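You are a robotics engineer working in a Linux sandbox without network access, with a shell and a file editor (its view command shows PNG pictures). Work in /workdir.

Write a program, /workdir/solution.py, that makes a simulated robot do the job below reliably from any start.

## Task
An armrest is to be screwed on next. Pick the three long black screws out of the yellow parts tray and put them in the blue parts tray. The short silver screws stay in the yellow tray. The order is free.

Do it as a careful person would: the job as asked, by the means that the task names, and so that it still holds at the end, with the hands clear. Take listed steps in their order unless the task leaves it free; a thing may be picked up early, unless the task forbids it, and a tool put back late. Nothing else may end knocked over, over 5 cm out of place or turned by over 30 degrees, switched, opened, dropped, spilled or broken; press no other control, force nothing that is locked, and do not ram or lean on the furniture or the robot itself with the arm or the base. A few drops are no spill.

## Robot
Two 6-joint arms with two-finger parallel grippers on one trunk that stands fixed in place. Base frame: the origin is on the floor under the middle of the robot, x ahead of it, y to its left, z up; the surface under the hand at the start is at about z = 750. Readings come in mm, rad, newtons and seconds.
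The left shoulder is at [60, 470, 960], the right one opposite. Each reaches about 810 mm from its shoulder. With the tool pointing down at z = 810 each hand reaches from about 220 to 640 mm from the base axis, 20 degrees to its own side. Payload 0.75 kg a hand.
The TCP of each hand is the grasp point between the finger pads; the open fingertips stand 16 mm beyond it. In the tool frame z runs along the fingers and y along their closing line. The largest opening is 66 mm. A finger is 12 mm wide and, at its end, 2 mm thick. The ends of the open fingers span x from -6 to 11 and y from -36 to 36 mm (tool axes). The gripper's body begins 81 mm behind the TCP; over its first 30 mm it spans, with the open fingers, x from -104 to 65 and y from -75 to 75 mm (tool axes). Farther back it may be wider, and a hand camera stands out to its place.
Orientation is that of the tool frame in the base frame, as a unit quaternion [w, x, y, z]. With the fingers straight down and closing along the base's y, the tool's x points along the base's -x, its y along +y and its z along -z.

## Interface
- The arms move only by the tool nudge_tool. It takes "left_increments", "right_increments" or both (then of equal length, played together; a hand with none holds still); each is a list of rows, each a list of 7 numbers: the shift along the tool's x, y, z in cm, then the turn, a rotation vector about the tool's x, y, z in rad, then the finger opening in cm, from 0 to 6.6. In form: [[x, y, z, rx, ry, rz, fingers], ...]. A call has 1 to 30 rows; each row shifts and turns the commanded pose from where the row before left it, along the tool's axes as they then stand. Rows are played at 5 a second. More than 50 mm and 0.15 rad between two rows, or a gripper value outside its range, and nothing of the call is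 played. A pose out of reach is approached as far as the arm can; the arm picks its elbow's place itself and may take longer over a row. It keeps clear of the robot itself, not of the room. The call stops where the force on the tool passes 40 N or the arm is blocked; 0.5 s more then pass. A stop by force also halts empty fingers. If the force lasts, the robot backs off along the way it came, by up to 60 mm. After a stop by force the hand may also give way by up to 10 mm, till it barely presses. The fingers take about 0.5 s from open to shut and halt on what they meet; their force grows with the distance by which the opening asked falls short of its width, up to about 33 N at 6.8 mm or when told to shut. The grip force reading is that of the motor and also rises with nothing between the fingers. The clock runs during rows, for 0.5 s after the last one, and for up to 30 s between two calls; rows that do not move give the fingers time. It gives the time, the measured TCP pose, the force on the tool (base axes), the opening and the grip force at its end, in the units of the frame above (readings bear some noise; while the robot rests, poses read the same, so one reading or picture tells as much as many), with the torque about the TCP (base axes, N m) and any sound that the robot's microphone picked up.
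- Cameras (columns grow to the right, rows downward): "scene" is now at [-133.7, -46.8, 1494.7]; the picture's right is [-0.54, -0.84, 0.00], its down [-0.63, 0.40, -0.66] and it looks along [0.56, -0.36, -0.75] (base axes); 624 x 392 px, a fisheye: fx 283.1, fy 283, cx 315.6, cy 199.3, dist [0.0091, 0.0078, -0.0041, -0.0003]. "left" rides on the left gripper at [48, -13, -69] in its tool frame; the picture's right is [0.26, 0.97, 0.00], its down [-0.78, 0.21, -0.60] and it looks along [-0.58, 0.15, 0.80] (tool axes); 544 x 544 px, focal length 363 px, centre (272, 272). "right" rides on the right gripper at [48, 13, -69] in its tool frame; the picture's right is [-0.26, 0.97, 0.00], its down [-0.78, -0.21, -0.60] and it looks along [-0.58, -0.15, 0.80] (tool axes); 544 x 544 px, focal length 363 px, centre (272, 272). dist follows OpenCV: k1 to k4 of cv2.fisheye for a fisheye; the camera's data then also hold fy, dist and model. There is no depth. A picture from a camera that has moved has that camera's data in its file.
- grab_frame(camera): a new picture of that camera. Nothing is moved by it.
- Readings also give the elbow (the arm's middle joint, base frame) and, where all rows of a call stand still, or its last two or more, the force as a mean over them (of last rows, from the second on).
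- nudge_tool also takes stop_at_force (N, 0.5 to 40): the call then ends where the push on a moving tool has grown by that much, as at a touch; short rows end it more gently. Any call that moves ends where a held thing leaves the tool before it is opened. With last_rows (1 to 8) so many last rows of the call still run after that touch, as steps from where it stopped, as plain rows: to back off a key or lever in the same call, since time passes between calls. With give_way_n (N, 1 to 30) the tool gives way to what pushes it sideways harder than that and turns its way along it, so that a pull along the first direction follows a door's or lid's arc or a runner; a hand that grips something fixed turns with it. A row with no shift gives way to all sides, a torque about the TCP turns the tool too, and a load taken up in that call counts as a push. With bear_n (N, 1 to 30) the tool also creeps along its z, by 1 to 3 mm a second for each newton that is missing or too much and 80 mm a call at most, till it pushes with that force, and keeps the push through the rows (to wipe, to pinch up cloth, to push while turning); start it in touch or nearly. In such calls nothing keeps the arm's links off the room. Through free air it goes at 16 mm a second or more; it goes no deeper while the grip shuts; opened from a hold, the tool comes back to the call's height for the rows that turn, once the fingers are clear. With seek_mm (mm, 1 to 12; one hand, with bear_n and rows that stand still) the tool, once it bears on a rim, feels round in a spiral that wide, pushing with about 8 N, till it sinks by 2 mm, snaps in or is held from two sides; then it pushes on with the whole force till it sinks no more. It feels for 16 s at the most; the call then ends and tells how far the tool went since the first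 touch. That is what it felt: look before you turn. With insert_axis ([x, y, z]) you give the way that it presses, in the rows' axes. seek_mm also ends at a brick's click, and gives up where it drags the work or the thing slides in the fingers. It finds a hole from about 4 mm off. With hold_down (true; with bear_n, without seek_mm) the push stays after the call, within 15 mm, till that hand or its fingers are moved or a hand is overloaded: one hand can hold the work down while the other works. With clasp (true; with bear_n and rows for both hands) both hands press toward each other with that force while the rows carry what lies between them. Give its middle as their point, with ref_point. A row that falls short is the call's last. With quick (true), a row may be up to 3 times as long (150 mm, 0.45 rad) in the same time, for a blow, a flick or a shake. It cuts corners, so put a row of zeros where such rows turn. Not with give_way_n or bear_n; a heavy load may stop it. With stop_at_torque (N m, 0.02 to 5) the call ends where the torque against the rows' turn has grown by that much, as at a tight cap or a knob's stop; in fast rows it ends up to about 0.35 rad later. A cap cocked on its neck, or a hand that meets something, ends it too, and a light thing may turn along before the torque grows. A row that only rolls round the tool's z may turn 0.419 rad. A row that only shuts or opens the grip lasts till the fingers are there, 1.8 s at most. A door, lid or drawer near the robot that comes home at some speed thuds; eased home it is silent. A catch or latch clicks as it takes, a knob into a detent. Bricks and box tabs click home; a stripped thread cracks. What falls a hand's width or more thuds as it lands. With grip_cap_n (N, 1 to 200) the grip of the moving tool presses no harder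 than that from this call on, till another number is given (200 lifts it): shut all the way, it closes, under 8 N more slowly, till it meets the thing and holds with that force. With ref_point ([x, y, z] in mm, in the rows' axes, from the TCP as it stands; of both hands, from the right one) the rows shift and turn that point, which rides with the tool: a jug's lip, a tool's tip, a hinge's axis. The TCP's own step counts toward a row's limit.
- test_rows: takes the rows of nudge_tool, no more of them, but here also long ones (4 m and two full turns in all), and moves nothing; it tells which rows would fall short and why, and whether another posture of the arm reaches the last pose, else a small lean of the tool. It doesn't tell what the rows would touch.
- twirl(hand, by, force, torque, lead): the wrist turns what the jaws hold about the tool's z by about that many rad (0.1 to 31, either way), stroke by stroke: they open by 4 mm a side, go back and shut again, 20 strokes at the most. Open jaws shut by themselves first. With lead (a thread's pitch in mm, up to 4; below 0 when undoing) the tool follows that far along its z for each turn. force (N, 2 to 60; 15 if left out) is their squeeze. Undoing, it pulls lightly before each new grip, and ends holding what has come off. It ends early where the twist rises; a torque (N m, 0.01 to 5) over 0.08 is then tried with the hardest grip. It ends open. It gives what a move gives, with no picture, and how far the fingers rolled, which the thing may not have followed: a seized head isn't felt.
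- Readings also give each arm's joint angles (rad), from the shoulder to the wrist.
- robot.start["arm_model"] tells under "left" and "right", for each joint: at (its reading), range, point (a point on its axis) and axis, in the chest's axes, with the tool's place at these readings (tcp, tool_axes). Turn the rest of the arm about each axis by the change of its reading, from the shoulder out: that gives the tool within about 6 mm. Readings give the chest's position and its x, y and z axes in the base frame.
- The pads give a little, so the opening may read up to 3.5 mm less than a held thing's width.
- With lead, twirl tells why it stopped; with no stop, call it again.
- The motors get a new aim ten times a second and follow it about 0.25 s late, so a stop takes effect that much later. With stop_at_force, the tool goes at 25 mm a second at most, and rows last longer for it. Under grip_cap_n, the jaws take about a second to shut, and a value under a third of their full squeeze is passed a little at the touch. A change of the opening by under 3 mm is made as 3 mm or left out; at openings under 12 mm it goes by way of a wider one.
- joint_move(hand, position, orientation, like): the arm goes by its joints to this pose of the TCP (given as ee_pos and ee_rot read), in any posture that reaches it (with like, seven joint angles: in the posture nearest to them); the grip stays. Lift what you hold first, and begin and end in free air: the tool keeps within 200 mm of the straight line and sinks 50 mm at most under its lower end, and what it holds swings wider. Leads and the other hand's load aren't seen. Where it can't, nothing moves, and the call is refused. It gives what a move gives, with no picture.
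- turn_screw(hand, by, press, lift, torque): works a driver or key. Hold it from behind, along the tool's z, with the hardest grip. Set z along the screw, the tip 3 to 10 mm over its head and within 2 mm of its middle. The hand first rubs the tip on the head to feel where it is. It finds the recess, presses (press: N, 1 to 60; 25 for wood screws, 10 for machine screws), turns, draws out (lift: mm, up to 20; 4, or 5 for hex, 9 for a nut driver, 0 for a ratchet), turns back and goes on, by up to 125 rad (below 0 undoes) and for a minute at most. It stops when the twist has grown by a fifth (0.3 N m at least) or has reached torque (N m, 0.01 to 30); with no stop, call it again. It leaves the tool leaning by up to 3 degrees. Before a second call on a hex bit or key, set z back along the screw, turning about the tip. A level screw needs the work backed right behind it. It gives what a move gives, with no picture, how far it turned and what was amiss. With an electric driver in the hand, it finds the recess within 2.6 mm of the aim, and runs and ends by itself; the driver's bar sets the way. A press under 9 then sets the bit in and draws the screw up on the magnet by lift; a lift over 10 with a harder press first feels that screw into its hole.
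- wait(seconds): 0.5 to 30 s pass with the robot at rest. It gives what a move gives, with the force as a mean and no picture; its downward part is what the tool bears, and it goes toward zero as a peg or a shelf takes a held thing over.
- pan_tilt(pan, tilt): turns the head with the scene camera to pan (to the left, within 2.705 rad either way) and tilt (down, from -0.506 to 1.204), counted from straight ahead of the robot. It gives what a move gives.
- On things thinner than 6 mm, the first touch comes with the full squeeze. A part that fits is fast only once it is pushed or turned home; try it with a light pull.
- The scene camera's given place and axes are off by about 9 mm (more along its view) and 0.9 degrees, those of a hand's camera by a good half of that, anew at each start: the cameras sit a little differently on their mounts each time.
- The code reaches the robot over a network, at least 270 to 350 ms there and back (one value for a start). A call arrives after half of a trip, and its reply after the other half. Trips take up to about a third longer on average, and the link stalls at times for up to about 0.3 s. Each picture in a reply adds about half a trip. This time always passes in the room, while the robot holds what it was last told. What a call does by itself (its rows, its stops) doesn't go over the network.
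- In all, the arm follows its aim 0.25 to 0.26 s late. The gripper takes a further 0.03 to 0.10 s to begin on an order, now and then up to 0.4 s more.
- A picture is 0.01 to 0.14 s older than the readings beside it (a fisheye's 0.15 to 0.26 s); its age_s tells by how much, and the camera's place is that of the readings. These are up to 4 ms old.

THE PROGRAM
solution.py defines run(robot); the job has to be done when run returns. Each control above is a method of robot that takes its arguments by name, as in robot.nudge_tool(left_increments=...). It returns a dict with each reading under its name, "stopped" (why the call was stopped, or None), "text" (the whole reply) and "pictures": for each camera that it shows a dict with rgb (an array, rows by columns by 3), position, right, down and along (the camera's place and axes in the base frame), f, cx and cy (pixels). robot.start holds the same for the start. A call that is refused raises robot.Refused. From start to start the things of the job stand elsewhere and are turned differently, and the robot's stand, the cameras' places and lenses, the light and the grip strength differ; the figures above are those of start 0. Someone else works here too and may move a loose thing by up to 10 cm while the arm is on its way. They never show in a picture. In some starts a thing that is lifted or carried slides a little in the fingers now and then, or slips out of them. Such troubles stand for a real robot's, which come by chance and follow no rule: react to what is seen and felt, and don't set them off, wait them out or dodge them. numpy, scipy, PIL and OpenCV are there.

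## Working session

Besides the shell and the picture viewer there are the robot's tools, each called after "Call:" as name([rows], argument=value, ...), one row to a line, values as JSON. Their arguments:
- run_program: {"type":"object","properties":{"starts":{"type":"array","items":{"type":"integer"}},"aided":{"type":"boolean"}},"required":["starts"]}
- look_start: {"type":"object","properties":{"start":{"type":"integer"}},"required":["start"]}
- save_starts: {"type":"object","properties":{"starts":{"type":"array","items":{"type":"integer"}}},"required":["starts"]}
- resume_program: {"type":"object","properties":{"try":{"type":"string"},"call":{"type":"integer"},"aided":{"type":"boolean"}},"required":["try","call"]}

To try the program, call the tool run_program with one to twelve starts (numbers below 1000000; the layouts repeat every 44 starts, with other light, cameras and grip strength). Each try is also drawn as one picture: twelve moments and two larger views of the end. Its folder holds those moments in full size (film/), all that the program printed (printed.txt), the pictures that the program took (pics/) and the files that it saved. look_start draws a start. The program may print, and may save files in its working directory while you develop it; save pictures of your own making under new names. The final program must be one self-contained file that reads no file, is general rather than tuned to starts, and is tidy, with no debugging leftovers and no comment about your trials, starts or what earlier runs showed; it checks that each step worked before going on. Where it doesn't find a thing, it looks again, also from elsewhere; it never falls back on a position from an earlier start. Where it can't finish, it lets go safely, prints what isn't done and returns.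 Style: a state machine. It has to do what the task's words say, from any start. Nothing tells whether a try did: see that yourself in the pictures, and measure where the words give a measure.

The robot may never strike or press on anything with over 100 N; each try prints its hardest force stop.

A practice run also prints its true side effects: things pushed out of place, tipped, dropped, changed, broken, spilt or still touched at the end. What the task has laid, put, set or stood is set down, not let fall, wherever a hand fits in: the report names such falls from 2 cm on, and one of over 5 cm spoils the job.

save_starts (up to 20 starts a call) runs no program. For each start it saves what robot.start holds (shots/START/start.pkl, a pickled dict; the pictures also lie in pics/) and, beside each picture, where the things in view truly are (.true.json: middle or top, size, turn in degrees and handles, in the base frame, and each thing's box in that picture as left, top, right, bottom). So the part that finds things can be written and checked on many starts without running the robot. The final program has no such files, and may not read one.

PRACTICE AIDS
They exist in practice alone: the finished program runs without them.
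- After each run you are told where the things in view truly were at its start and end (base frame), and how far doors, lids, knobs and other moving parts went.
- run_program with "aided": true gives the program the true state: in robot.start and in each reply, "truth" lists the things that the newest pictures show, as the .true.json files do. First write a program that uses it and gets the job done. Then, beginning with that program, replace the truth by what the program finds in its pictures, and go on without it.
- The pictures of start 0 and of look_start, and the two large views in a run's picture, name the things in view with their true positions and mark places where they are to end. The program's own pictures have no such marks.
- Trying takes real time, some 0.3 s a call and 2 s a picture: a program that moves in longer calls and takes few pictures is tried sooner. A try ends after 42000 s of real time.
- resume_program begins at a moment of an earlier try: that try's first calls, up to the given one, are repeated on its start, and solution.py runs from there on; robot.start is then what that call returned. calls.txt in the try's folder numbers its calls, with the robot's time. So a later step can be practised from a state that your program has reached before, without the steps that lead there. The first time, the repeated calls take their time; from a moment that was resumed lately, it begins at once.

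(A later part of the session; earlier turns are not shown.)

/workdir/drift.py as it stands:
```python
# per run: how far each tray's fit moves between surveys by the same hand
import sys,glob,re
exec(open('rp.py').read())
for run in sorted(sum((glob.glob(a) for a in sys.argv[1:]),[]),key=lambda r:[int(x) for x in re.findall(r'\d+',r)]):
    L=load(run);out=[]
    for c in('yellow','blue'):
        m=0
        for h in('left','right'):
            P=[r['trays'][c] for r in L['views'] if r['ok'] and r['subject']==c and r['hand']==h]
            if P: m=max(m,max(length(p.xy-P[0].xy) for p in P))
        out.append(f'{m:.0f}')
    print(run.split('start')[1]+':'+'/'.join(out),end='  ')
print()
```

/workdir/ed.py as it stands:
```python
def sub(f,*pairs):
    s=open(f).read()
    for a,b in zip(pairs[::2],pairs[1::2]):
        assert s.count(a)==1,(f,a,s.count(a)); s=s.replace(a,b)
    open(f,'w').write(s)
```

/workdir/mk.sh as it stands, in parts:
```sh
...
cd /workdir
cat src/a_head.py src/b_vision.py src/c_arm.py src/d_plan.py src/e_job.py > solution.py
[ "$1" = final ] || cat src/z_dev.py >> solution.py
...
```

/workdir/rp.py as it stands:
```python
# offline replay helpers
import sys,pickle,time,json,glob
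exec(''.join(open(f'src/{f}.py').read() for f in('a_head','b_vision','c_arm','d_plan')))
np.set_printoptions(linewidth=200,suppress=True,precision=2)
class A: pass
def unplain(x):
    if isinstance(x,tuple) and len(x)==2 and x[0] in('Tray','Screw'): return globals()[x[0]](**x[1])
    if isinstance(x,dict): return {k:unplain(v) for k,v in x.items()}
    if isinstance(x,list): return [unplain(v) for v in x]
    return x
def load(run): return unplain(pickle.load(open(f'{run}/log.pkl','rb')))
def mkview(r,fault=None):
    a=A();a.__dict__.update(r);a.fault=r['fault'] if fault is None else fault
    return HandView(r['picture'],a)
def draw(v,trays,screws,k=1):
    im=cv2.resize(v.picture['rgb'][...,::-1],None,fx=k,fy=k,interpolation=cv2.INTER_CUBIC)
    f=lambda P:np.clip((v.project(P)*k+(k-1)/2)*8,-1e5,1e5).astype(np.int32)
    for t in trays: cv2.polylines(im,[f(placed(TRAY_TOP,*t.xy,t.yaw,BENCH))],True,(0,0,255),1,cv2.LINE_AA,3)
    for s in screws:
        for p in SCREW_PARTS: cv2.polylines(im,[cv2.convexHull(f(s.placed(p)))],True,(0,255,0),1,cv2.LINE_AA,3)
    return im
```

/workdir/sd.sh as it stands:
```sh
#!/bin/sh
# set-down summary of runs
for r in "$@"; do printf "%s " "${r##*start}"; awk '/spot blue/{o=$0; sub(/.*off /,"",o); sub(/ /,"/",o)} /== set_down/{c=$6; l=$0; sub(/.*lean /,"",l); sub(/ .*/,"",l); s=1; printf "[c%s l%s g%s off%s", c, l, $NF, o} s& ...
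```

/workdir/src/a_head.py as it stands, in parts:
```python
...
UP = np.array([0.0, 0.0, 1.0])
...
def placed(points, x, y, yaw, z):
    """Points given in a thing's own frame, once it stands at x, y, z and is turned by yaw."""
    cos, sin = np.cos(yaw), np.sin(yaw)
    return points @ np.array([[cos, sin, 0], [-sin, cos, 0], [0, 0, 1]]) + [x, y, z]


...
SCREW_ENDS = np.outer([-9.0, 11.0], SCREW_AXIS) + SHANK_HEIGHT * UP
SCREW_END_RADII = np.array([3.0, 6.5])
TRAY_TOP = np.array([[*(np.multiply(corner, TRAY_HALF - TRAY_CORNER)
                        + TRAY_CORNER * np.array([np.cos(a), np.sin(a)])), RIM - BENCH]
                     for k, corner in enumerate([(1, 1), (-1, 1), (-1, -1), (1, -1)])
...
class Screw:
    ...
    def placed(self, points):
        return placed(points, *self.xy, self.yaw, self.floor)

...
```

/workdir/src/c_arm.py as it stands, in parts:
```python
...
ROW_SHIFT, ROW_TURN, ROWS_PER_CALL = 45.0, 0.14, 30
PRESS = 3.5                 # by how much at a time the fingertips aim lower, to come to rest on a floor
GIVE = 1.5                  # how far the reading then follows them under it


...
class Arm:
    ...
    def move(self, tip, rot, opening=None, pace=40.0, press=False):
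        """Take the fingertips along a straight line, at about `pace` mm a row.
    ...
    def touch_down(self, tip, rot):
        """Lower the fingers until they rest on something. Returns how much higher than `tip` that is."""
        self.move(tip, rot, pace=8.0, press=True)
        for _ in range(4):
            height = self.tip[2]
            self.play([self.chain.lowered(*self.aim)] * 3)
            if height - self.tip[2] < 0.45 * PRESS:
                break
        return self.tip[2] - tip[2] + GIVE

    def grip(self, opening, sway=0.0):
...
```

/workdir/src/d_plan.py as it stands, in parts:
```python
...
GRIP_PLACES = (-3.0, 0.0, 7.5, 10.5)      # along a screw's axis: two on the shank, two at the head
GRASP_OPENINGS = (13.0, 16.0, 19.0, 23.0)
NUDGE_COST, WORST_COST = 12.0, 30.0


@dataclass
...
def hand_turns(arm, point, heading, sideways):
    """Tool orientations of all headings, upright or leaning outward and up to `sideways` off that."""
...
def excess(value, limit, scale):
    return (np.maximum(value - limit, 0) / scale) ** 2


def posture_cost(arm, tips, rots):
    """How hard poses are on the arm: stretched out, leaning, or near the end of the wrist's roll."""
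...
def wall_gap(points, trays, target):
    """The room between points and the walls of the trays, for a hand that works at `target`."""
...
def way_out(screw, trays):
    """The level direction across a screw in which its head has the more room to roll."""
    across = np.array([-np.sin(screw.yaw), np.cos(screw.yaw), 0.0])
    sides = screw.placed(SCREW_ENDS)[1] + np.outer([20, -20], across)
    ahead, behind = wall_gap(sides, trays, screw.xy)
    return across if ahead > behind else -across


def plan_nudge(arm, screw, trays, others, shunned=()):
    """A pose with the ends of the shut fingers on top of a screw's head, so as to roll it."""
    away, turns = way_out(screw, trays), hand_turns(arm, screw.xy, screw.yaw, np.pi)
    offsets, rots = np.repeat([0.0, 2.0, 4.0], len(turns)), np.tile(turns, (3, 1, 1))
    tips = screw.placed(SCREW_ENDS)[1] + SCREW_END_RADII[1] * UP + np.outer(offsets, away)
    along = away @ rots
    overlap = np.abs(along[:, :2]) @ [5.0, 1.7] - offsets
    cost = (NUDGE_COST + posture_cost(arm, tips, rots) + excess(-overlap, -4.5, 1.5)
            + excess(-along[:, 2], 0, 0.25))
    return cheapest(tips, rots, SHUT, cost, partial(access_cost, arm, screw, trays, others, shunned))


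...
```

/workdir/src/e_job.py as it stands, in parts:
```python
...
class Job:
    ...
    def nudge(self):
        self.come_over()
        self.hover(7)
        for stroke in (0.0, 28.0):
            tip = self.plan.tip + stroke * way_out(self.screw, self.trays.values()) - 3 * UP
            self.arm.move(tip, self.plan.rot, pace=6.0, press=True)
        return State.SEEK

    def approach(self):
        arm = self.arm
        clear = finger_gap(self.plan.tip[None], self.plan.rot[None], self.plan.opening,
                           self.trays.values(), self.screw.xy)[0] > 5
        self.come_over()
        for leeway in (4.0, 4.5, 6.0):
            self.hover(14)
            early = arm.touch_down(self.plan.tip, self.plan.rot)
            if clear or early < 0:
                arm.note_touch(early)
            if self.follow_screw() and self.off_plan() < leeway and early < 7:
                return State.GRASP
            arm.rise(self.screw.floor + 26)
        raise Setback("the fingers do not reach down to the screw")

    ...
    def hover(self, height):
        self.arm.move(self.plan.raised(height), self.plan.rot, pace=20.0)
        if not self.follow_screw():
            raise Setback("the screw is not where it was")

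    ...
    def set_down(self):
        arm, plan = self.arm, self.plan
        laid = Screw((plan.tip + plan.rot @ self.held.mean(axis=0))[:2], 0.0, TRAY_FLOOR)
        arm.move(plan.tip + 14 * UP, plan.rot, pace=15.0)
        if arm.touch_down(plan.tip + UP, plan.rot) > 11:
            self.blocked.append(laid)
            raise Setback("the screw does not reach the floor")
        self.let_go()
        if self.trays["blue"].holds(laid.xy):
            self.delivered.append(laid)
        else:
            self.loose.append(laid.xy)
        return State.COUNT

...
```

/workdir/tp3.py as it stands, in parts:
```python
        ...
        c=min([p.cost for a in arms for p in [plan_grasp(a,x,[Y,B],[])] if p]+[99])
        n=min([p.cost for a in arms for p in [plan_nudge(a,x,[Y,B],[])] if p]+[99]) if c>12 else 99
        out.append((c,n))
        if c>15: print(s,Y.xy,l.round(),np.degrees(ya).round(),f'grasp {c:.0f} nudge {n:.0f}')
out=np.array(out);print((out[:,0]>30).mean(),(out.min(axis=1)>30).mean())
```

```bash
cd /workdir && grep -v "   mv.*[^H]$\|look#" runs/019*/dbg.txt | cut -c1-170 | sed -n '4,50p'; python drift.py 'runs/020_*'; ./sd.sh runs/020_*; for r in runs/020_*; do awk '/TOUCH/{printf " |"} /sank/{printf " %s", $2} /early/{printf " e%s", $2}' $r/dbg.txt; echo; done; python gstat.py 'runs/020_*'
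```

```text
== count left t=248 
   camera [-4.   1.1 -5.1]
      fit blue [ 288.5 -175.9] 30.7 tilt [3.7 1.8] dz -4.9
      screws [ 272.8 -193.3] 52 [ 305.9 -164.9] -10
      fit blue [ 287.3 -176.5] 31.0 tilt [2.9 2.9] dz -7.3
      screws [ 304.2 -166. ] -7 [ 271.6 -194.3] 52
== seek left t=272 
      fit yellow [516.  -90.7] -44.7 tilt [2.1 2.9] dz -7.6
      screws [458.  -88.8] -36
      silver [ 527.4 -126.1] [ 554.8 -101.5]
      option left 19.3
      option right 13.0
   camera [-3.2 -3.   5. ]
      fit blue [ 295.  -163.4] 37.5 tilt [2.6 2.8] dz 3.5
      screws [ 282. -182.] 59 [ 311.3 -150.5] -1
      fit yellow [524.  -74.7] -39.5 tilt [4.8 2.5] dz 3.2
      screws [465.8 -78.3] -30
      silver [ 540.7 -108.8] [571.  -88.7] [563.5 -80.1] [508.6 -12.8]
      option right 13.6
== nudge right t=300 cost 13.5 tip [475.2 -83.8 767.1] lean 12 side 5 D 559 roll 2.0 open 0 s 12 askew 30 gap 4
      track [ 2.9 -0.1] 1
      track [-0.5 -1.2] 1
   mv z764 D558 err(r,t,z) [4.8 0.5 6.1] rot 1.2 lag-2 F[15 19 10] TOUCH
   mv z764 D585 err(r,t,z) [-0.9  1.3 -3.4] rot 0.6 lag-2 F[-20 -24   3] TOUCH
== seek right t=314 
      fit yellow [520.2 -76. ] -36.7 tilt [5.1 2.6] dz 3.5
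      screws [462.6 -81.7] -33
      silver [ 539.4 -109.2] [561.9 -81.9]
      option left 18.1
      option right 13.7
== nudge right t=319 cost 13.6 tip [471.7 -87.6 767.1] lean 12 side -5 D 556 roll -1.1 open 0 s 12 askew -30 gap 4
      track [1.7 3.9] 5
      track [ 0.1 -0.5] -1
   mv z764 D557 err(r,t,z) [ 0.4 -0.1 -3.4] rot 0.3 lag-2 F[-5 -4  4] TOUCH
   mv z764 D585 err(r,t,z) [-1.4  1.4 -2.6] rot 0.7 lag-2 F[-20 -24   3] TOUCH
== seek right t=343 
      fit yellow [518.6 -68.2] -38.7 tilt [4.8 2.5] dz 3.3
      screws [458.8 -71.4] -29
      silver [ 536.3 -102.5] [558.  -73.7]
      option left 17.9
      option right 14.6
== nudge right t=348 cost 14.5 tip [468.3 -76.7 767.1] lean 4 side 4 D 563 roll 0.7 open 0 s 12 askew -29 gap 3
      track [3.5 0.8] 2
      track [-0.5 -0.5] -1
   mv z764 D565 err(r,t,z) [-0.3 -0.7  2.4] rot 0.4 lag-2 F[-15 -14   8] TOUCH
   mv z764 D592 err(r,t,z) [-0.4  1.  -3.8] rot 0.6 lag-2 F[-21 -22   2] TOUCH
== seek right t=371 
505:28/5  514:8/4  515:24/15  516:10/3  517:17/12  518:15/9  519:13/3  520:9/5  521:8/8  522:17/5  523:10/9  524:28/8  
505 !! [c11.0 l44 g2 off6/0 z-3.9] R[c0.8 l16 g57 off6/0 z-1.7] [c0.0 l4 g20 off0/0 z] !! R[c0.6 l20 g53 off0/0 z-2.5] [c1.6 l0 g16 off0/0 z-1.6] 
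514 [c0.4 l4 g24 off3/0 z-2.2] [c0.2 l4 g19 off4/0 z] [c2.2 l20 g14 off6/0 z] 
515 [c0.2 l8 g21 off12/0 z-1.3] [c0.1 l4 g18 off4/-5 z-0.3] [c1.0 l12 g16 off7/-5 z-3.6] 
516 [c3.3 l28 g12 off0/0 z-2.3] [c4.3 l28 g13 off0/0 z-2.8] [c4.4 l36 g12 off4/0 z-1.7] 
517 [c0.7 l12 g20 off4/0 z-1.1] [c1.1 l0 g18 off0/0 z1.2] [c1.1 l0 g18 off0/0 z1.3] 
518 [c0.5 l12 g24 off3/0 z-1.1] [c0.1 l0 g21 off0/0 z-1.8] [c2.1 l0 g18 off0/0 z1.9] 
519 [c0.1 l8 g20 off0/0 z-0.8] [c1.5 l0 g16 off0/0 z-0.3] [c1.2 l12 g15 off3/0 z-1.3] 
520 [c0.9 l20 g18 off3/0 z-4.7] [c1.2 l20 g17 off4/0 z-3.3] [c3.1 l24 g15 off3/0 z-0.9] 
521 [c0.4 l8 g24 off4/0 z-1.6] [c1.7 l12 g16 off4/0 z-0.2] [c1.4 l4 g16 off3/0 z-1.1] 
522 [c0.5 l12 g16 off7/0 z-0.7] [c1.4 l20 g14 off6/0 z-2.2] [c1.2 l16 g14 off3/0 z-0.2] 
523 [c0.5 l12 g18 off0/0 z-4.6] [c0.2 l0 g20 off3/0 z-1.5] [c1.2 l0 g19 off0/0 z0.3] 
524 [c0.9 l16 g25 off3/0 z-2.3] [c1.6 l0 g15 off3/0 z2.5] !! !! [c1.5 l0 g12 off3/0 z2.6] 
 | -0.4 e2.4 | 0.2 e1.1 | 0.0 e1.0 | 0.1 | -0.1 | 0.2 e1.1 | -0.1 e1.6 | -0.1 e1.5 | -0.0 | 0.1 e8.1 | -0.1 e1.7 | 0.5 | | | 0.1 | 0.4 | 0.0 e-0.1 | 0.4
 | -0.3 e0.4 | 1.4 | 0.3 e3.0 | 1.4 | -0.2 | 0.4
 | -0.1 e2.5 | 1.2 | 0.1 e5.0 | 5.5 0.1 | 0.4 e-0.6 | 0.2
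 | -0.0 e1.8 | -0.2 | 1.3 e1.1 | 0.8 | 0.2 e1.6 | -0.1
 | 0.3 e1.2 | 1.7 2.6 0.0 | 0.2 e2.1 | 0.1 e1.4 | 2.2 0.9 | 0.1 e1.0 | 0.8
 | -0.0 e2.0 | 2.8 0.2 | -0.0 e4.0 | 0.1 e1.5 | 1.5 | -0.1 | 1.0
 | -0.2 e1.2 | -0.0 | 0.1 e0.6 | 0.7 | 0.0 | 0.1
 | 0.2 e3.0 | -0.0 | 0.2 e1.0 | 0.7 | 0.4 e-0.1 | -0.3
 | 0.2 | 0.3 | 0.4 e0.3 | 0.2 | 0.2 | 0.0
 | 0.2 e2.3 | 0.6 | 0.1 e2.0 | 0.7 | 0.0 | 0.3
 | -0.0 e2.8 | 1.5 | 0.2 e0.3 | 1.5 | 0.1 | 0.1
 | 0.3 e1.2 | 3.3 0.8 | -0.2 e2.7 | 0.7 | | | | | | | | | | 0.1 | 0.1
38 grasps
ez [-1.7 -1.3 -0.8 -0.   0.6  2.   3.6]
er [-1.9 -1.4 -0.4  0.2  1.2  2.3  3.7]
sink [-6.1 -3.8 -1.9 -1.4 -0.6  0.3  0.5]
Fz (array([ 4,  5,  6,  7,  8,  9, 11]), array([ 2,  7, 12,  6,  7,  2,  2]))
side 0 5 12 0
side 5 15 17 0
side 15 22 3 0
side 22 45 6 0
lean 0 15 14 0
lean 15 25 13 0
lean 25 35 5 0
lean 35 50 6 0
[('020_start505', -0.2, 7, -2), ('020_start505', 0.1, 6, -2), ('020_start517', -0.0, 6, -2), ('020_start518', 0.1, 8, -2)]
```

```bash
cd /workdir && grep -v "   mv.*[^H]$\|look#\|silver" runs/019*/dbg.txt | cut -c1-150 | sed -n '46,85p' | grep -v "fit\|option"; echo; awk '/== approach/{n++} n>=2' runs/020_start524/dbg.txt | grep -v "look#\|silver" | cut -c1-150 | sed -n '/== seek/,$p' | grep -v "   mv.*[^H]$" | head -70
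```

```text
== seek right t=371 
      screws [465.4 -62.7] -16
== nudge right t=378 cost 12.4 tip [475.9 -65.7 767.1] lean 8 side 3 D 556 roll -0.0 open 0 s 12 askew -58 gap 8
      track [-0.3 -0.2] 3
      track [ 0.  -0.9] 1
   mv z764 D556 err(r,t,z) [1.1 0.3 2.6] rot 0.5 lag-2 F[-6 -5 11] TOUCH
   mv z764 D579 err(r,t,z) [-1.1 -1.3 -4.5] rot 0.6 lag-2 F[-21 -23   2] TOUCH
== seek right t=398 
      screws [467.5 -58.4] -18
== nudge right t=408 cost 12.6 tip [477.8 -61.8 767.1] lean 12 side 3 D 547 roll -2.6 open 0 s 12 askew 40 gap 7
      track [-0.1  2.2] 0
      track LOST
Setback: the screw is not where it was.
== count right t=430 
      screws [ 316.2 -151.8] -2 [ 286.9 -183.5] 58
== seek right t=436 
      screws [463.9 -60.7] -19
== nudge right t=440 cost 12.6 tip [474.1 -64.2 767.1] lean 12 side -1 D 544 roll 2.4 open 0 s 12 askew 75 gap 7
      track [0.6 1.7] 1
      track [ 0.3 -0.2] 0
   mv z764 D546 err(r,t,z) [ 2.4 -0.8  1.4] rot 0.4 lag-2 F[-8 -9  7] TOUCH
   mv z764 D571 err(r,t,z) [-1.6 -0.9 -4. ] rot 0.4 lag-2 F[-20 -20   2] TOUCH
== seek right t=467 
      screws [469.8 -52.2] -3
== approach right t=471 cost 6.7 tip [480.  -51.9 755.7] lean 8 side -7 D 576 roll -2.2 open 19 s 9 askew -11 gap 3
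      track [-0.2 -0.9] -1
      track [ 0.3 -0.4] 0

== seek right t=127 
      fit yellow [608.1 -66.4] -43.7 tilt [ 1.6 -1.6] dz 2.8
      screws [559.2 -57.3] -19
      option left 32.7
      option right 13.5
== nudge right t=138 cost 13.4 tip [569.4 -60.9 767.1] lean 28 side 28 D 552 roll 1.5 open 0 s 12 askew 31 gap 5
      track [-1.6  0.1] 1
      track [ 0.5 -0.5] -2
   mv z764 D551 err(r,t,z) [ 1.6 -1.9  1.2] rot 0.4 lag-2 F[-19 -16   7] TOUCH
   mv z764 D575 err(r,t,z) [-1.3 -0.8 -5.2] rot 0.7 lag-2 F[-26 -22   5] TOUCH
== seek right t=154 
      fit yellow [607.8 -66.6] -43.8 tilt [ 1.7 -1.6] dz 3.4
      screws [561.7 -49.5] -27
      option left 30.3
      option right 13.9
== nudge right t=160 cost 13.8 tip [571.4 -54.3 767.1] lean 28 side 11 D 555 roll 2.7 open 0 s 12 askew 87 gap 6
      track [-0.4  0.1] 1
      track [ 0.1 -0.6] 1
   mv z764 D555 err(r,t,z) [ 1.7 -0.9  1.1] rot 0.2 lag-2 F[-22 -17   7] TOUCH
   mv z764 D580 err(r,t,z) [ 1.1 -2.6  1.2] rot 0.4 lag-2 F[-26 -22   6] TOUCH
== seek right t=173 
      fit yellow [621.9 -45.7] -48.0 tilt [ 1.2 -1.4] dz 3.7
      screws [577.3 -25.3] -28
      option left 29.4
      option right 15.4
== nudge right t=177 cost 15.3 tip [586.8 -30.4 767.1] lean 36 side -35 D 569 roll -1.1 open 0 s 12 askew -28 gap 6
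      track [ 2.3 -3.6] 2
      track [-0.  1.] -4
   mv z764 D570 err(r,t,z) [ 1.2 -0.8  1.6] rot 0.5 lag-2 F[-21 -21   8] TOUCH
   STOP es: [0.784, 1.222, 0.0, 0.583, -0.356, 0.82, -1.15] right_elbow: [274.0, -257.1, 1007.1] right hand out of reach, approached as far as the arm
   STOP : [0.784, 1.225, 0.0, 0.576, -0.353, 0.822, -1.154] right_elbow: [274.0, -256.0, 1005.8] right hand out of reach, approached as far as the arm
   STOP : [0.785, 1.225, 0.0, 0.576, -0.353, 0.822, -1.152] right_elbow: [274.0, -256.0, 1005.8] right hand out of reach, approached as far as the arm
   STOP : [0.785, 1.225, 0.0, 0.576, -0.349, 0.822, -1.161] right_elbow: [274.0, -255.9, 1004.9] right hand out of reach, approached as far as the arm
   STOP : [0.785, 1.223, 0.0, 0.581, -0.349, 0.812, -1.161] right_elbow: [273.9, -255.9, 1006.0] right hand out of reach, approached as far as the arm
Setback: the right arm was stopped.
== count right t=204 
      fit blue [ 466.7 -240.4] -0.9 tilt [-0.4 -2.4] dz 1.4
      screws [ 487.  -259.6] 76 [ 462.5 -236.7] -5
== seek right t=213 
      fit yellow [616.9 -44.4] -47.8 tilt [ 1.4 -1.3] dz 3.8
      screws [576.  -16.2] -14
      option left 28.6
      option right 18.2
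== nudge right t=225 cost 18.1 tip [586.5 -18.8 767.1] lean 36 side 32 D 573 roll 2.7 open 0 s 12 askew 68 gap 6
      track [ 2.6 -2.8] -1
      track [-0.3  1.1] -3
   mv z764 D576 err(r,t,z) [ 1.9 -1.   1.8] rot 0.5 lag-2 F[-21 -24   7] TOUCH
   mv z764 D552 err(r,t,z) [2.1 0.7 0. ] rot 0.4 lag45 F[21 21 -8] TOUCH
== seek right t=239 
      fit yellow [613.1 -51.4] -43.4 tilt [ 1.6 -1.5] dz 3.8
      screws [571.  -29.4] -5
      option left 27.7
      option right 16.2
== nudge right t=243 cost 16.1 tip [581.8 -30.2 767.1] lean 36 side -25 D 564 roll -1.7 open 0 s 12 askew -17 gap 6
      track [ 1.8 -3.1] 1
      track LOST
Setback: the screw is not where it was.
== count right t=263 
      fit blue [ 466.4 -240.2] -1.0 tilt [ 0.4 -1.7] dz 1.7
      screws [ 486.4 -259.7] 76 [ 462.1 -236.4] -6
== seek right t=269 
      fit yellow [611.7 -51.7] -43.3 tilt [ 1.3 -1.2] dz 4.1
      screws [569.5 -29.6] -5
      option left 27.5
      option right 16.7
== nudge right t=272 cost 16.6 tip [580.3 -30.5 767.1] lean 36 side -29 D 566 roll -0.3 open 0 s 12 askew -66 gap 7
      track [ 2.4 -2.7] 1
      track [-0.3 -0.2] -0
   mv z764 D565 err(r,t,z) [ 2.3  0.8 -1.6] rot 0.2 lag-2 F[-23 -21   6] TOUCH
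   mv z764 D544 err(r,t,z) [ 2.9 -0.1  0.1] rot 0.4 lag44 F[17 16 -7] TOUCH
```

View /workdir/runs/019_start44/ov0.jpg

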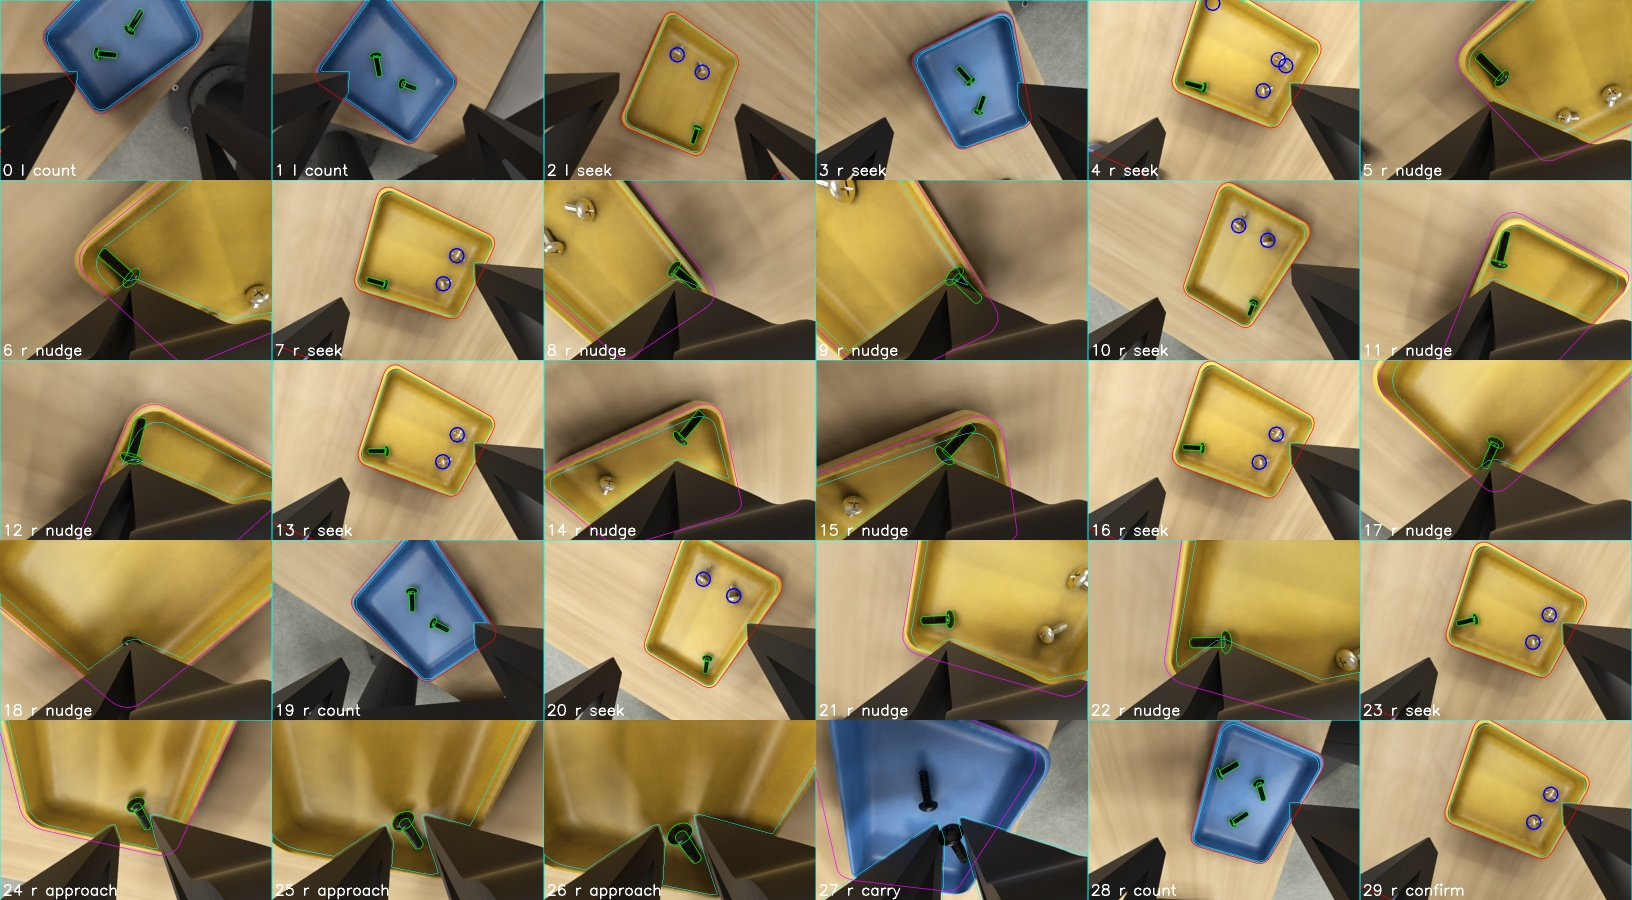

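```bash
cd /workdir && python - <<'E'
from ed import sub
sub('src/c_arm.py',
'''PRESS = 3.5                 # by how much at a time the fingertips aim lower, to come to rest on a floor
GIVE = 1.5                  # how far the reading then follows them under it
''',
'''PRESS = 4.2                 # by how much at a time the fingertips aim lower, to come to rest on a floor
''',
'''        self.move(tip, rot, pace=8.0, press=True)
''','''        self.move(tip + PRESS * UP, rot, pace=8.0, press=True)
''',
'''            if height - self.tip[2] < 0.45 * PRESS:
                break
        return self.tip[2] - tip[2] + GIVE
''','''            if height - self.tip[2] < 0.4 * PRESS:
                break
        return self.tip[2] - tip[2]
''')
sub('src/d_plan.py',
'NUDGE_COST, WORST_COST = 12.0, 30.0','NUDGE_COST, WORST_COST = 18.0, 30.0',
'''    """A pose with the ends of the shut fingers on top of a screw's head, so as to roll it."""
    away, turns = way_out(screw, trays), hand_turns(arm, screw.xy, screw.yaw, np.pi)
    offsets, rots = np.repeat([0.0, 2.0, 4.0], len(turns)), np.tile(turns, (3, 1, 1))
    tips = screw.placed(SCREW_ENDS)[1] + SCREW_END_RADII[1] * UP + np.outer(offsets, away)
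    along = away @ rots
    overlap = np.abs(along[:, :2]) @ [5.0, 1.7] - offsets
    cost = (NUDGE_COST + posture_cost(arm, tips, rots) + excess(-overlap, -4.5, 1.5)
            + excess(-along[:, 2], 0, 0.25))
''',
'''    """A pose with the ends of the shut fingers on a screw's head or behind it, so as to roll it."""
    away, turns = way_out(screw, trays), hand_turns(arm, screw.xy, screw.yaw, np.pi)
    offsets, rots = np.repeat(NUDGE_PLACES, len(turns)), np.tile(turns, (len(NUDGE_PLACES), 1, 1))
    tips = screw.placed(SCREW_CREST) + np.outer(offsets, away)
    along = away @ rots
    behind = np.abs(along[:, :2]) @ [5.0, 1.7] - offsets
    cost = (NUDGE_COST + posture_cost(arm, tips + NUDGE_STROKE * away, rots)
            + excess(-behind, -12, 4.5) + excess(-behind, -4, 1.5) + excess(-along[:, 2], 0, 0.3))
''',
'''GRASP_OPENINGS = (13.0, 16.0, 19.0, 23.0)
''','''GRASP_OPENINGS = (13.0, 16.0, 19.0, 23.0)
NUDGE_PLACES = (-8.0, -5.0, -2.5, 0.0, 2.5)       # across a screw, from the crest of its head
NUDGE_STROKE = 11.0                       # how far beyond that crest the stroke ends
''',
'''    sides = screw.placed(SCREW_ENDS)[1] + np.outer([20, -20], across)
    ahead, behind = wall_gap(sides, trays, screw.xy)
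''','''    ahead, behind = wall_gap(screw.placed(SCREW_CREST) + np.outer([20, -20], across), trays, screw.xy)
''')
sub('src/a_head.py','''SCREW_END_RADII = np.array([3.0, 6.5])
''','''SCREW_END_RADII = np.array([3.0, 6.5])
SCREW_CREST = SCREW_ENDS[1] + SCREW_END_RADII[1] * UP
''')
sub('src/e_job.py',
'''        self.hover(7)
        for stroke in (0.0, 28.0):
            tip = self.plan.tip + stroke * way_out(self.screw, self.trays.values()) - 3 * UP
            self.arm.move(tip, self.plan.rot, pace=6.0, press=True)
''','''        self.hover(13)
        away = way_out(self.screw, self.trays.values())
        for tip in (self.plan.tip, self.screw.placed(SCREW_CREST) + NUDGE_STROKE * away):
            self.arm.move(tip - 1.5 * UP, self.plan.rot, pace=6.0, press=True)
''',
'and early < 7:','and early < 6:','plan.rot) > 11:','plan.rot) > 9.5:')
E
./mk.sh; sed -i 's/if c>12 else/if c>18 else/; s/if c>15:/if c>20:/' tp3.py; python tp3.py 0
```

```text
1569 solution.py
10 [686. 162.] [-50.  -2.] 259.0 grasp 99 nudge 27
11 [471. -52.] [ -1. -39.] 12.0 grasp 99 nudge 21
15 [582. -45.] [27. 35.] 163.0 grasp 21 nudge 28
15 [582. -45.] [-53. -19.] 71.0 grasp 27 nudge 22
22 [599. -62.] [-48. -22.] 326.0 grasp 28 nudge 22
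23 [675. 151.] [50. 12.] 80.0 grasp 99 nudge 99
23 [675. 151.] [48. 30.] 72.0 grasp 99 nudge 99
26 [639. 116.] [-53.  17.] 287.0 grasp 99 nudge 25
27 [594.  71.] [ 41. -38.] 165.0 grasp 24 nudge 23
29 [597.  74.] [ 6. 40.] 190.0 grasp 23 nudge 24
31 [496. -28.] [ 41. -38.] 358.0 grasp 99 nudge 23
33 [560. -23.] [-20. -39.] 11.0 grasp 99 nudge 24
34 [559. -22.] [ 48. -27.] 186.0 grasp 99 nudge 24
39 [532.   9.] [ 7. 39.] 190.0 grasp 20 nudge 24
43 [527.  11.] [-54. -19.] 86.0 grasp 99 nudge 24
0.10227272727272728 0.022727272727272728
```

Call:
resume_program(try="015_start44", call=94)

```text
start 44: the program ran to its end; ended at 427 s after 74 calls; force stops 0; side effects: none; picture: runs/021_start44/film.png
truly, at the start (base frame, mm): long screw middle [505.0, -29.0, 759.0], turned -108.0 degrees; parts tray middle [291.0, -167.0, 763.0], turned -149.0 degrees; long screw middle [475.0, -60.0, 759.0], turned -61.0 degrees; long screw middle [526.0, -65.0, 759.0], turned -14.0 degrees; short screw middle [536.0, -111.0, 759.0], turned -138.0 degrees; parts tray middle [520.0, -74.0, 763.0], turned -45.0 degrees; short screw middle [562.0, -88.0, 759.0], turned 175.0 degrees
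truly, at the end (base frame, mm): parts tray middle [294.0, -159.0, 763.0], turned -149.0 degrees; long screw middle [272.0, -152.0, 759.0], turned -14.0 degrees; short screw middle [536.0, -102.0, 759.0], turned -109.0 degrees
truly, parts that move: spares drawer slides from 0 (shut) to 360 (open) mm: 0 at the start, 0 to 0 on the way, 0 at the end; third swivel hood of the base turns from 0 (shut) to 360 (open) degrees: -0 at the start, -0 to -0 on the way, -0 at the end; third twin wheel of the base turns from 0 (shut) to 360 (open) degrees: 0 at the start, 0 to 0 on the way, 0 at the end; fourth swivel hood of the base turns from 0 (shut) to 360 (open) degrees: -0 at the start, -0 to -0 on the way, -0 at the end
Setback: the screw is not where it was.
RESULT done True setbacks 1 t 426.9
```

Call:
resume_program(try="017_start505", call=132)

```text
start 505: the program ran to its end; ended at 564 s after 92 calls; force stops 0; side effects: none; picture: runs/022_start505/film.png
truly, at the start (base frame, mm): long screw middle [559.0, 80.0, 759.0], turned -108.0 degrees; parts tray middle [487.0, -134.0, 763.0], turned -151.0 degrees; long screw middle [528.0, 49.0, 759.0], turned -61.0 degrees; long screw middle [580.0, 44.0, 759.0], turned -14.0 degrees; short screw middle [590.0, -1.0, 759.0], turned -138.0 degrees; parts tray middle [573.0, 35.0, 763.0], turned -45.0 degrees; short screw middle [616.0, 21.0, 759.0], turned 175.0 degrees
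truly, at the end (base frame, mm): parts tray middle [485.0, -134.0, 763.0], turned -151.0 degrees; long screw middle [476.0, -162.0, 759.0], turned 33.0 degrees
truly, parts that move: spares drawer slides from 0 (shut) to 360 (open) mm: 0 at the start, 0 to 0 on the way, 0 at the end
RESULT done True setbacks 0 t 563.7
```

```bash
cd /workdir && for r in runs/021* runs/022*; do echo $r; awk '/== seek/{p=1} p' $r/dbg.txt | grep "== nudge\|== appr\|fit yellow\|TOUCH\|sank\|Setb\|screws\|grip" | cut -c1-130 | head -50; done
```

```text
runs/021_start44
      fit yellow [516.3 -90.5] -44.7 tilt [2.2 3. ] dz -7.7
      screws [457.9 -89.1] -35
      screws [ 282.3 -181.9] 59 [ 311.6 -150.5] -1
      fit yellow [523.7 -74.9] -39.5 tilt [4.7 2.5] dz 3.3
      screws [465.5 -78.7] -30
== nudge right t=300 cost 22.8 tip [473.7 -86.4 767.1] lean 4 side 4 D 549 roll 1.6 open 0 s 12 askew 20 gap 2
   mv z766 D549 err(r,t,z) [ 1.9 -1.2  1.9] rot 0.3 lag-2 F[-11 -13   5] TOUCH
   mv z766 D562 err(r,t,z) [ 0.3  0.  -1.2] rot 0.3 lag-2 F[-18 -18   2] TOUCH
      fit yellow [523.8 -73.8] -39.2 tilt [5.  2.6] dz 3.4
      screws [466.8 -75.4] -17
== nudge right t=320 cost 20.3 tip [475.7 -83.4 767.1] lean 12 side -8 D 547 roll -1.2 open 0 s 12 askew -40 gap 3
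Setback: the screw is not where it was.
      screws [ 318.  -153.1] -2 [ 288.8 -185. ] 59
      fit yellow [520.3 -76.5] -39.1 tilt [4.8 2.6] dz 4.0
      screws [463.  -78.1] -17
== nudge right t=348 cost 21.1 tip [471.9 -86.1 767.1] lean 4 side 4 D 549 roll 2.3 open 0 s 12 askew 69 gap 3
   mv z766 D552 err(r,t,z) [ 1.6 -0.4  3.2] rot 0.4 lag-2 F[ 4  3 10] TOUCH
   mv z766 D566 err(r,t,z) [ 1.5 -0.3  3.3] rot 0.6 lag-2 F[-15 -17   7] TOUCH
      fit yellow [522.3 -73.5] -39.3 tilt [5.  2.7] dz 3.6
      screws [466.2 -70.8] -5
== approach right t=378 cost 9.7 tip [475.2 -69.4 756. ] lean 8 side 8 D 566 roll 0.1 open 23 s 8 askew -37 gap 2
   mv z760 D565 err(r,t,z) [-0.3 -1.2 -2.7] rot 0.3 lag-2 F[6 4 5] TOUCH
   sank 2.5 F[-16 -16   6]
   sank 0.1 F[-14 -14   9]
   grip 0.0 -> 10.6 sway -5.4 z 754.7 F[-16 -14   7]
   mv z760 D363 err(r,t,z) [-1.3  0.8 -3.4] rot 0.5 lag-2 F[-5 -9  4] TOUCH
   sank 0.1 F[-6 -9 11]
   grip 17.3 -> 17.5 sway 0.0 z 756.1 F[ -7 -10   8]
      screws [ 278.4 -152.2] -63 [ 317.6 -146.3] -1 [ 288.1 -178.3] 58
      fit yellow [518.7 -69. ] -32.5 tilt [4.9 2.6] dz 3.4
      screws
runs/022_start505
      fit yellow [572.8  50.5] -47.4 tilt [0.7 0.1] dz -1.7
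      screws [524.3  72.2] 18
      screws [ 458.7 -129. ] -94 [ 504.1 -137.9] 64
      fit yellow [576.2  39.8] -47.9 tilt [-0.1 -2.4] dz 5.8
      screws [528.3  62.1] 18
== nudge right t=375 cost 23.1 tip [537.   70.2 767.1] lean 40 side 40 D 583 roll 1.6 open 0 s 12 askew 50 gap 6
   mv z766 D585 err(r,t,z) [ 1.  -0.1 -0.7] rot 0.2 lag-2 F[-23 -26   7] TOUCH
   mv z766 D577 err(r,t,z) [ 0.9 -1.  -1.9] rot 0.2 lag47 F[25 28 -9] TOUCH
      fit yellow [576.7  39.9] -48.1 tilt [-0.3 -2.3] dz 6.5
      screws [540.6  52. ] 43
      screws [ 501.2 -130.1] 65 [ 455.7 -121.7] -93
      fit yellow [571.7  46.9] -47.5 tilt [-0.4 -0.2] dz -0.6
      screws [535.4  58.7] 43
== approach left t=413 cost 5.1 tip [535.9  58.2 756.1] lean 12 side 12 D 584 roll 1.7 open 16 s -0 askew 2 gap 3
   mv z760 D583 err(r,t,z) [ 0.3 -0.7 -1.8] rot 0.3 lag-2 F[-1  0  5] TOUCH
   sank 3.7 F[-21  19   5]
   sank 0.2 F[-8  6  7]
   grip 0.0 -> 4.8 sway -5.1 z 753.5 F[-22  20   6]
   mv z758 D553 err(r,t,z) [ 0.1  0.2 -3.4] rot 0.3 lag-2 F[-9 12  5] TOUCH
   sank 3.5 F[-16  20   5]
   sank 0.1 F[-16  22   8]
   grip 14.0 -> 13.9 sway 0.0 z 751.8 F[-2  2  0]
      screws [ 501. -130.] 65 [ 455.4 -121.6] -93
      fit yellow [572.5  48.1] -46.8 tilt [-0.1 -0.4] dz -1.1
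      screws
      screws [455.7 -11. ] 21
      screws [ 458.5 -128.6] -94 [ 504.  -137.5] 64
      fit yellow [576.5  40.8] -47.4 tilt [-0.2 -2.4] dz 5.9
      screws
      screws [537.9   8. ] -47 [460.7 -20.3] 23
== approach right t=503 cost 1.2 tip [461.5 -19.9 751.6] lean 16 side 1 D 551 roll 0.5 open 16 s 0 askew 0 gap 43
   mv z756 D557 err(r,t,z) [-0.2  1.8  1. ] rot 0.3 lag-2 F[-16 -20  10] TOUCH
   sank 0.1 F[-17 -20  11]
   grip 0.0 -> 4.8 sway -2.0 z 752.9 F[-11 -14  10]
   mv z763 D519 err(r,t,z) [-0.7  0.3 -2.2] rot 0.2 lag-2 F[-16 -12   5] TOUCH
   sank 0.7 F[-18 -13   8]
   grip 14.0 -> 13.6 sway 0.0 z 757.1 F[-6 -5  7]
      screws [ 477.8 -169.9] 119 [ 503.3 -137.2] 64 [ 457.3 -128.4] -94
      fit yellow [576.3  42.5] -47.5 tilt [ 0.2 -2.2] dz 5.3
      screws
```

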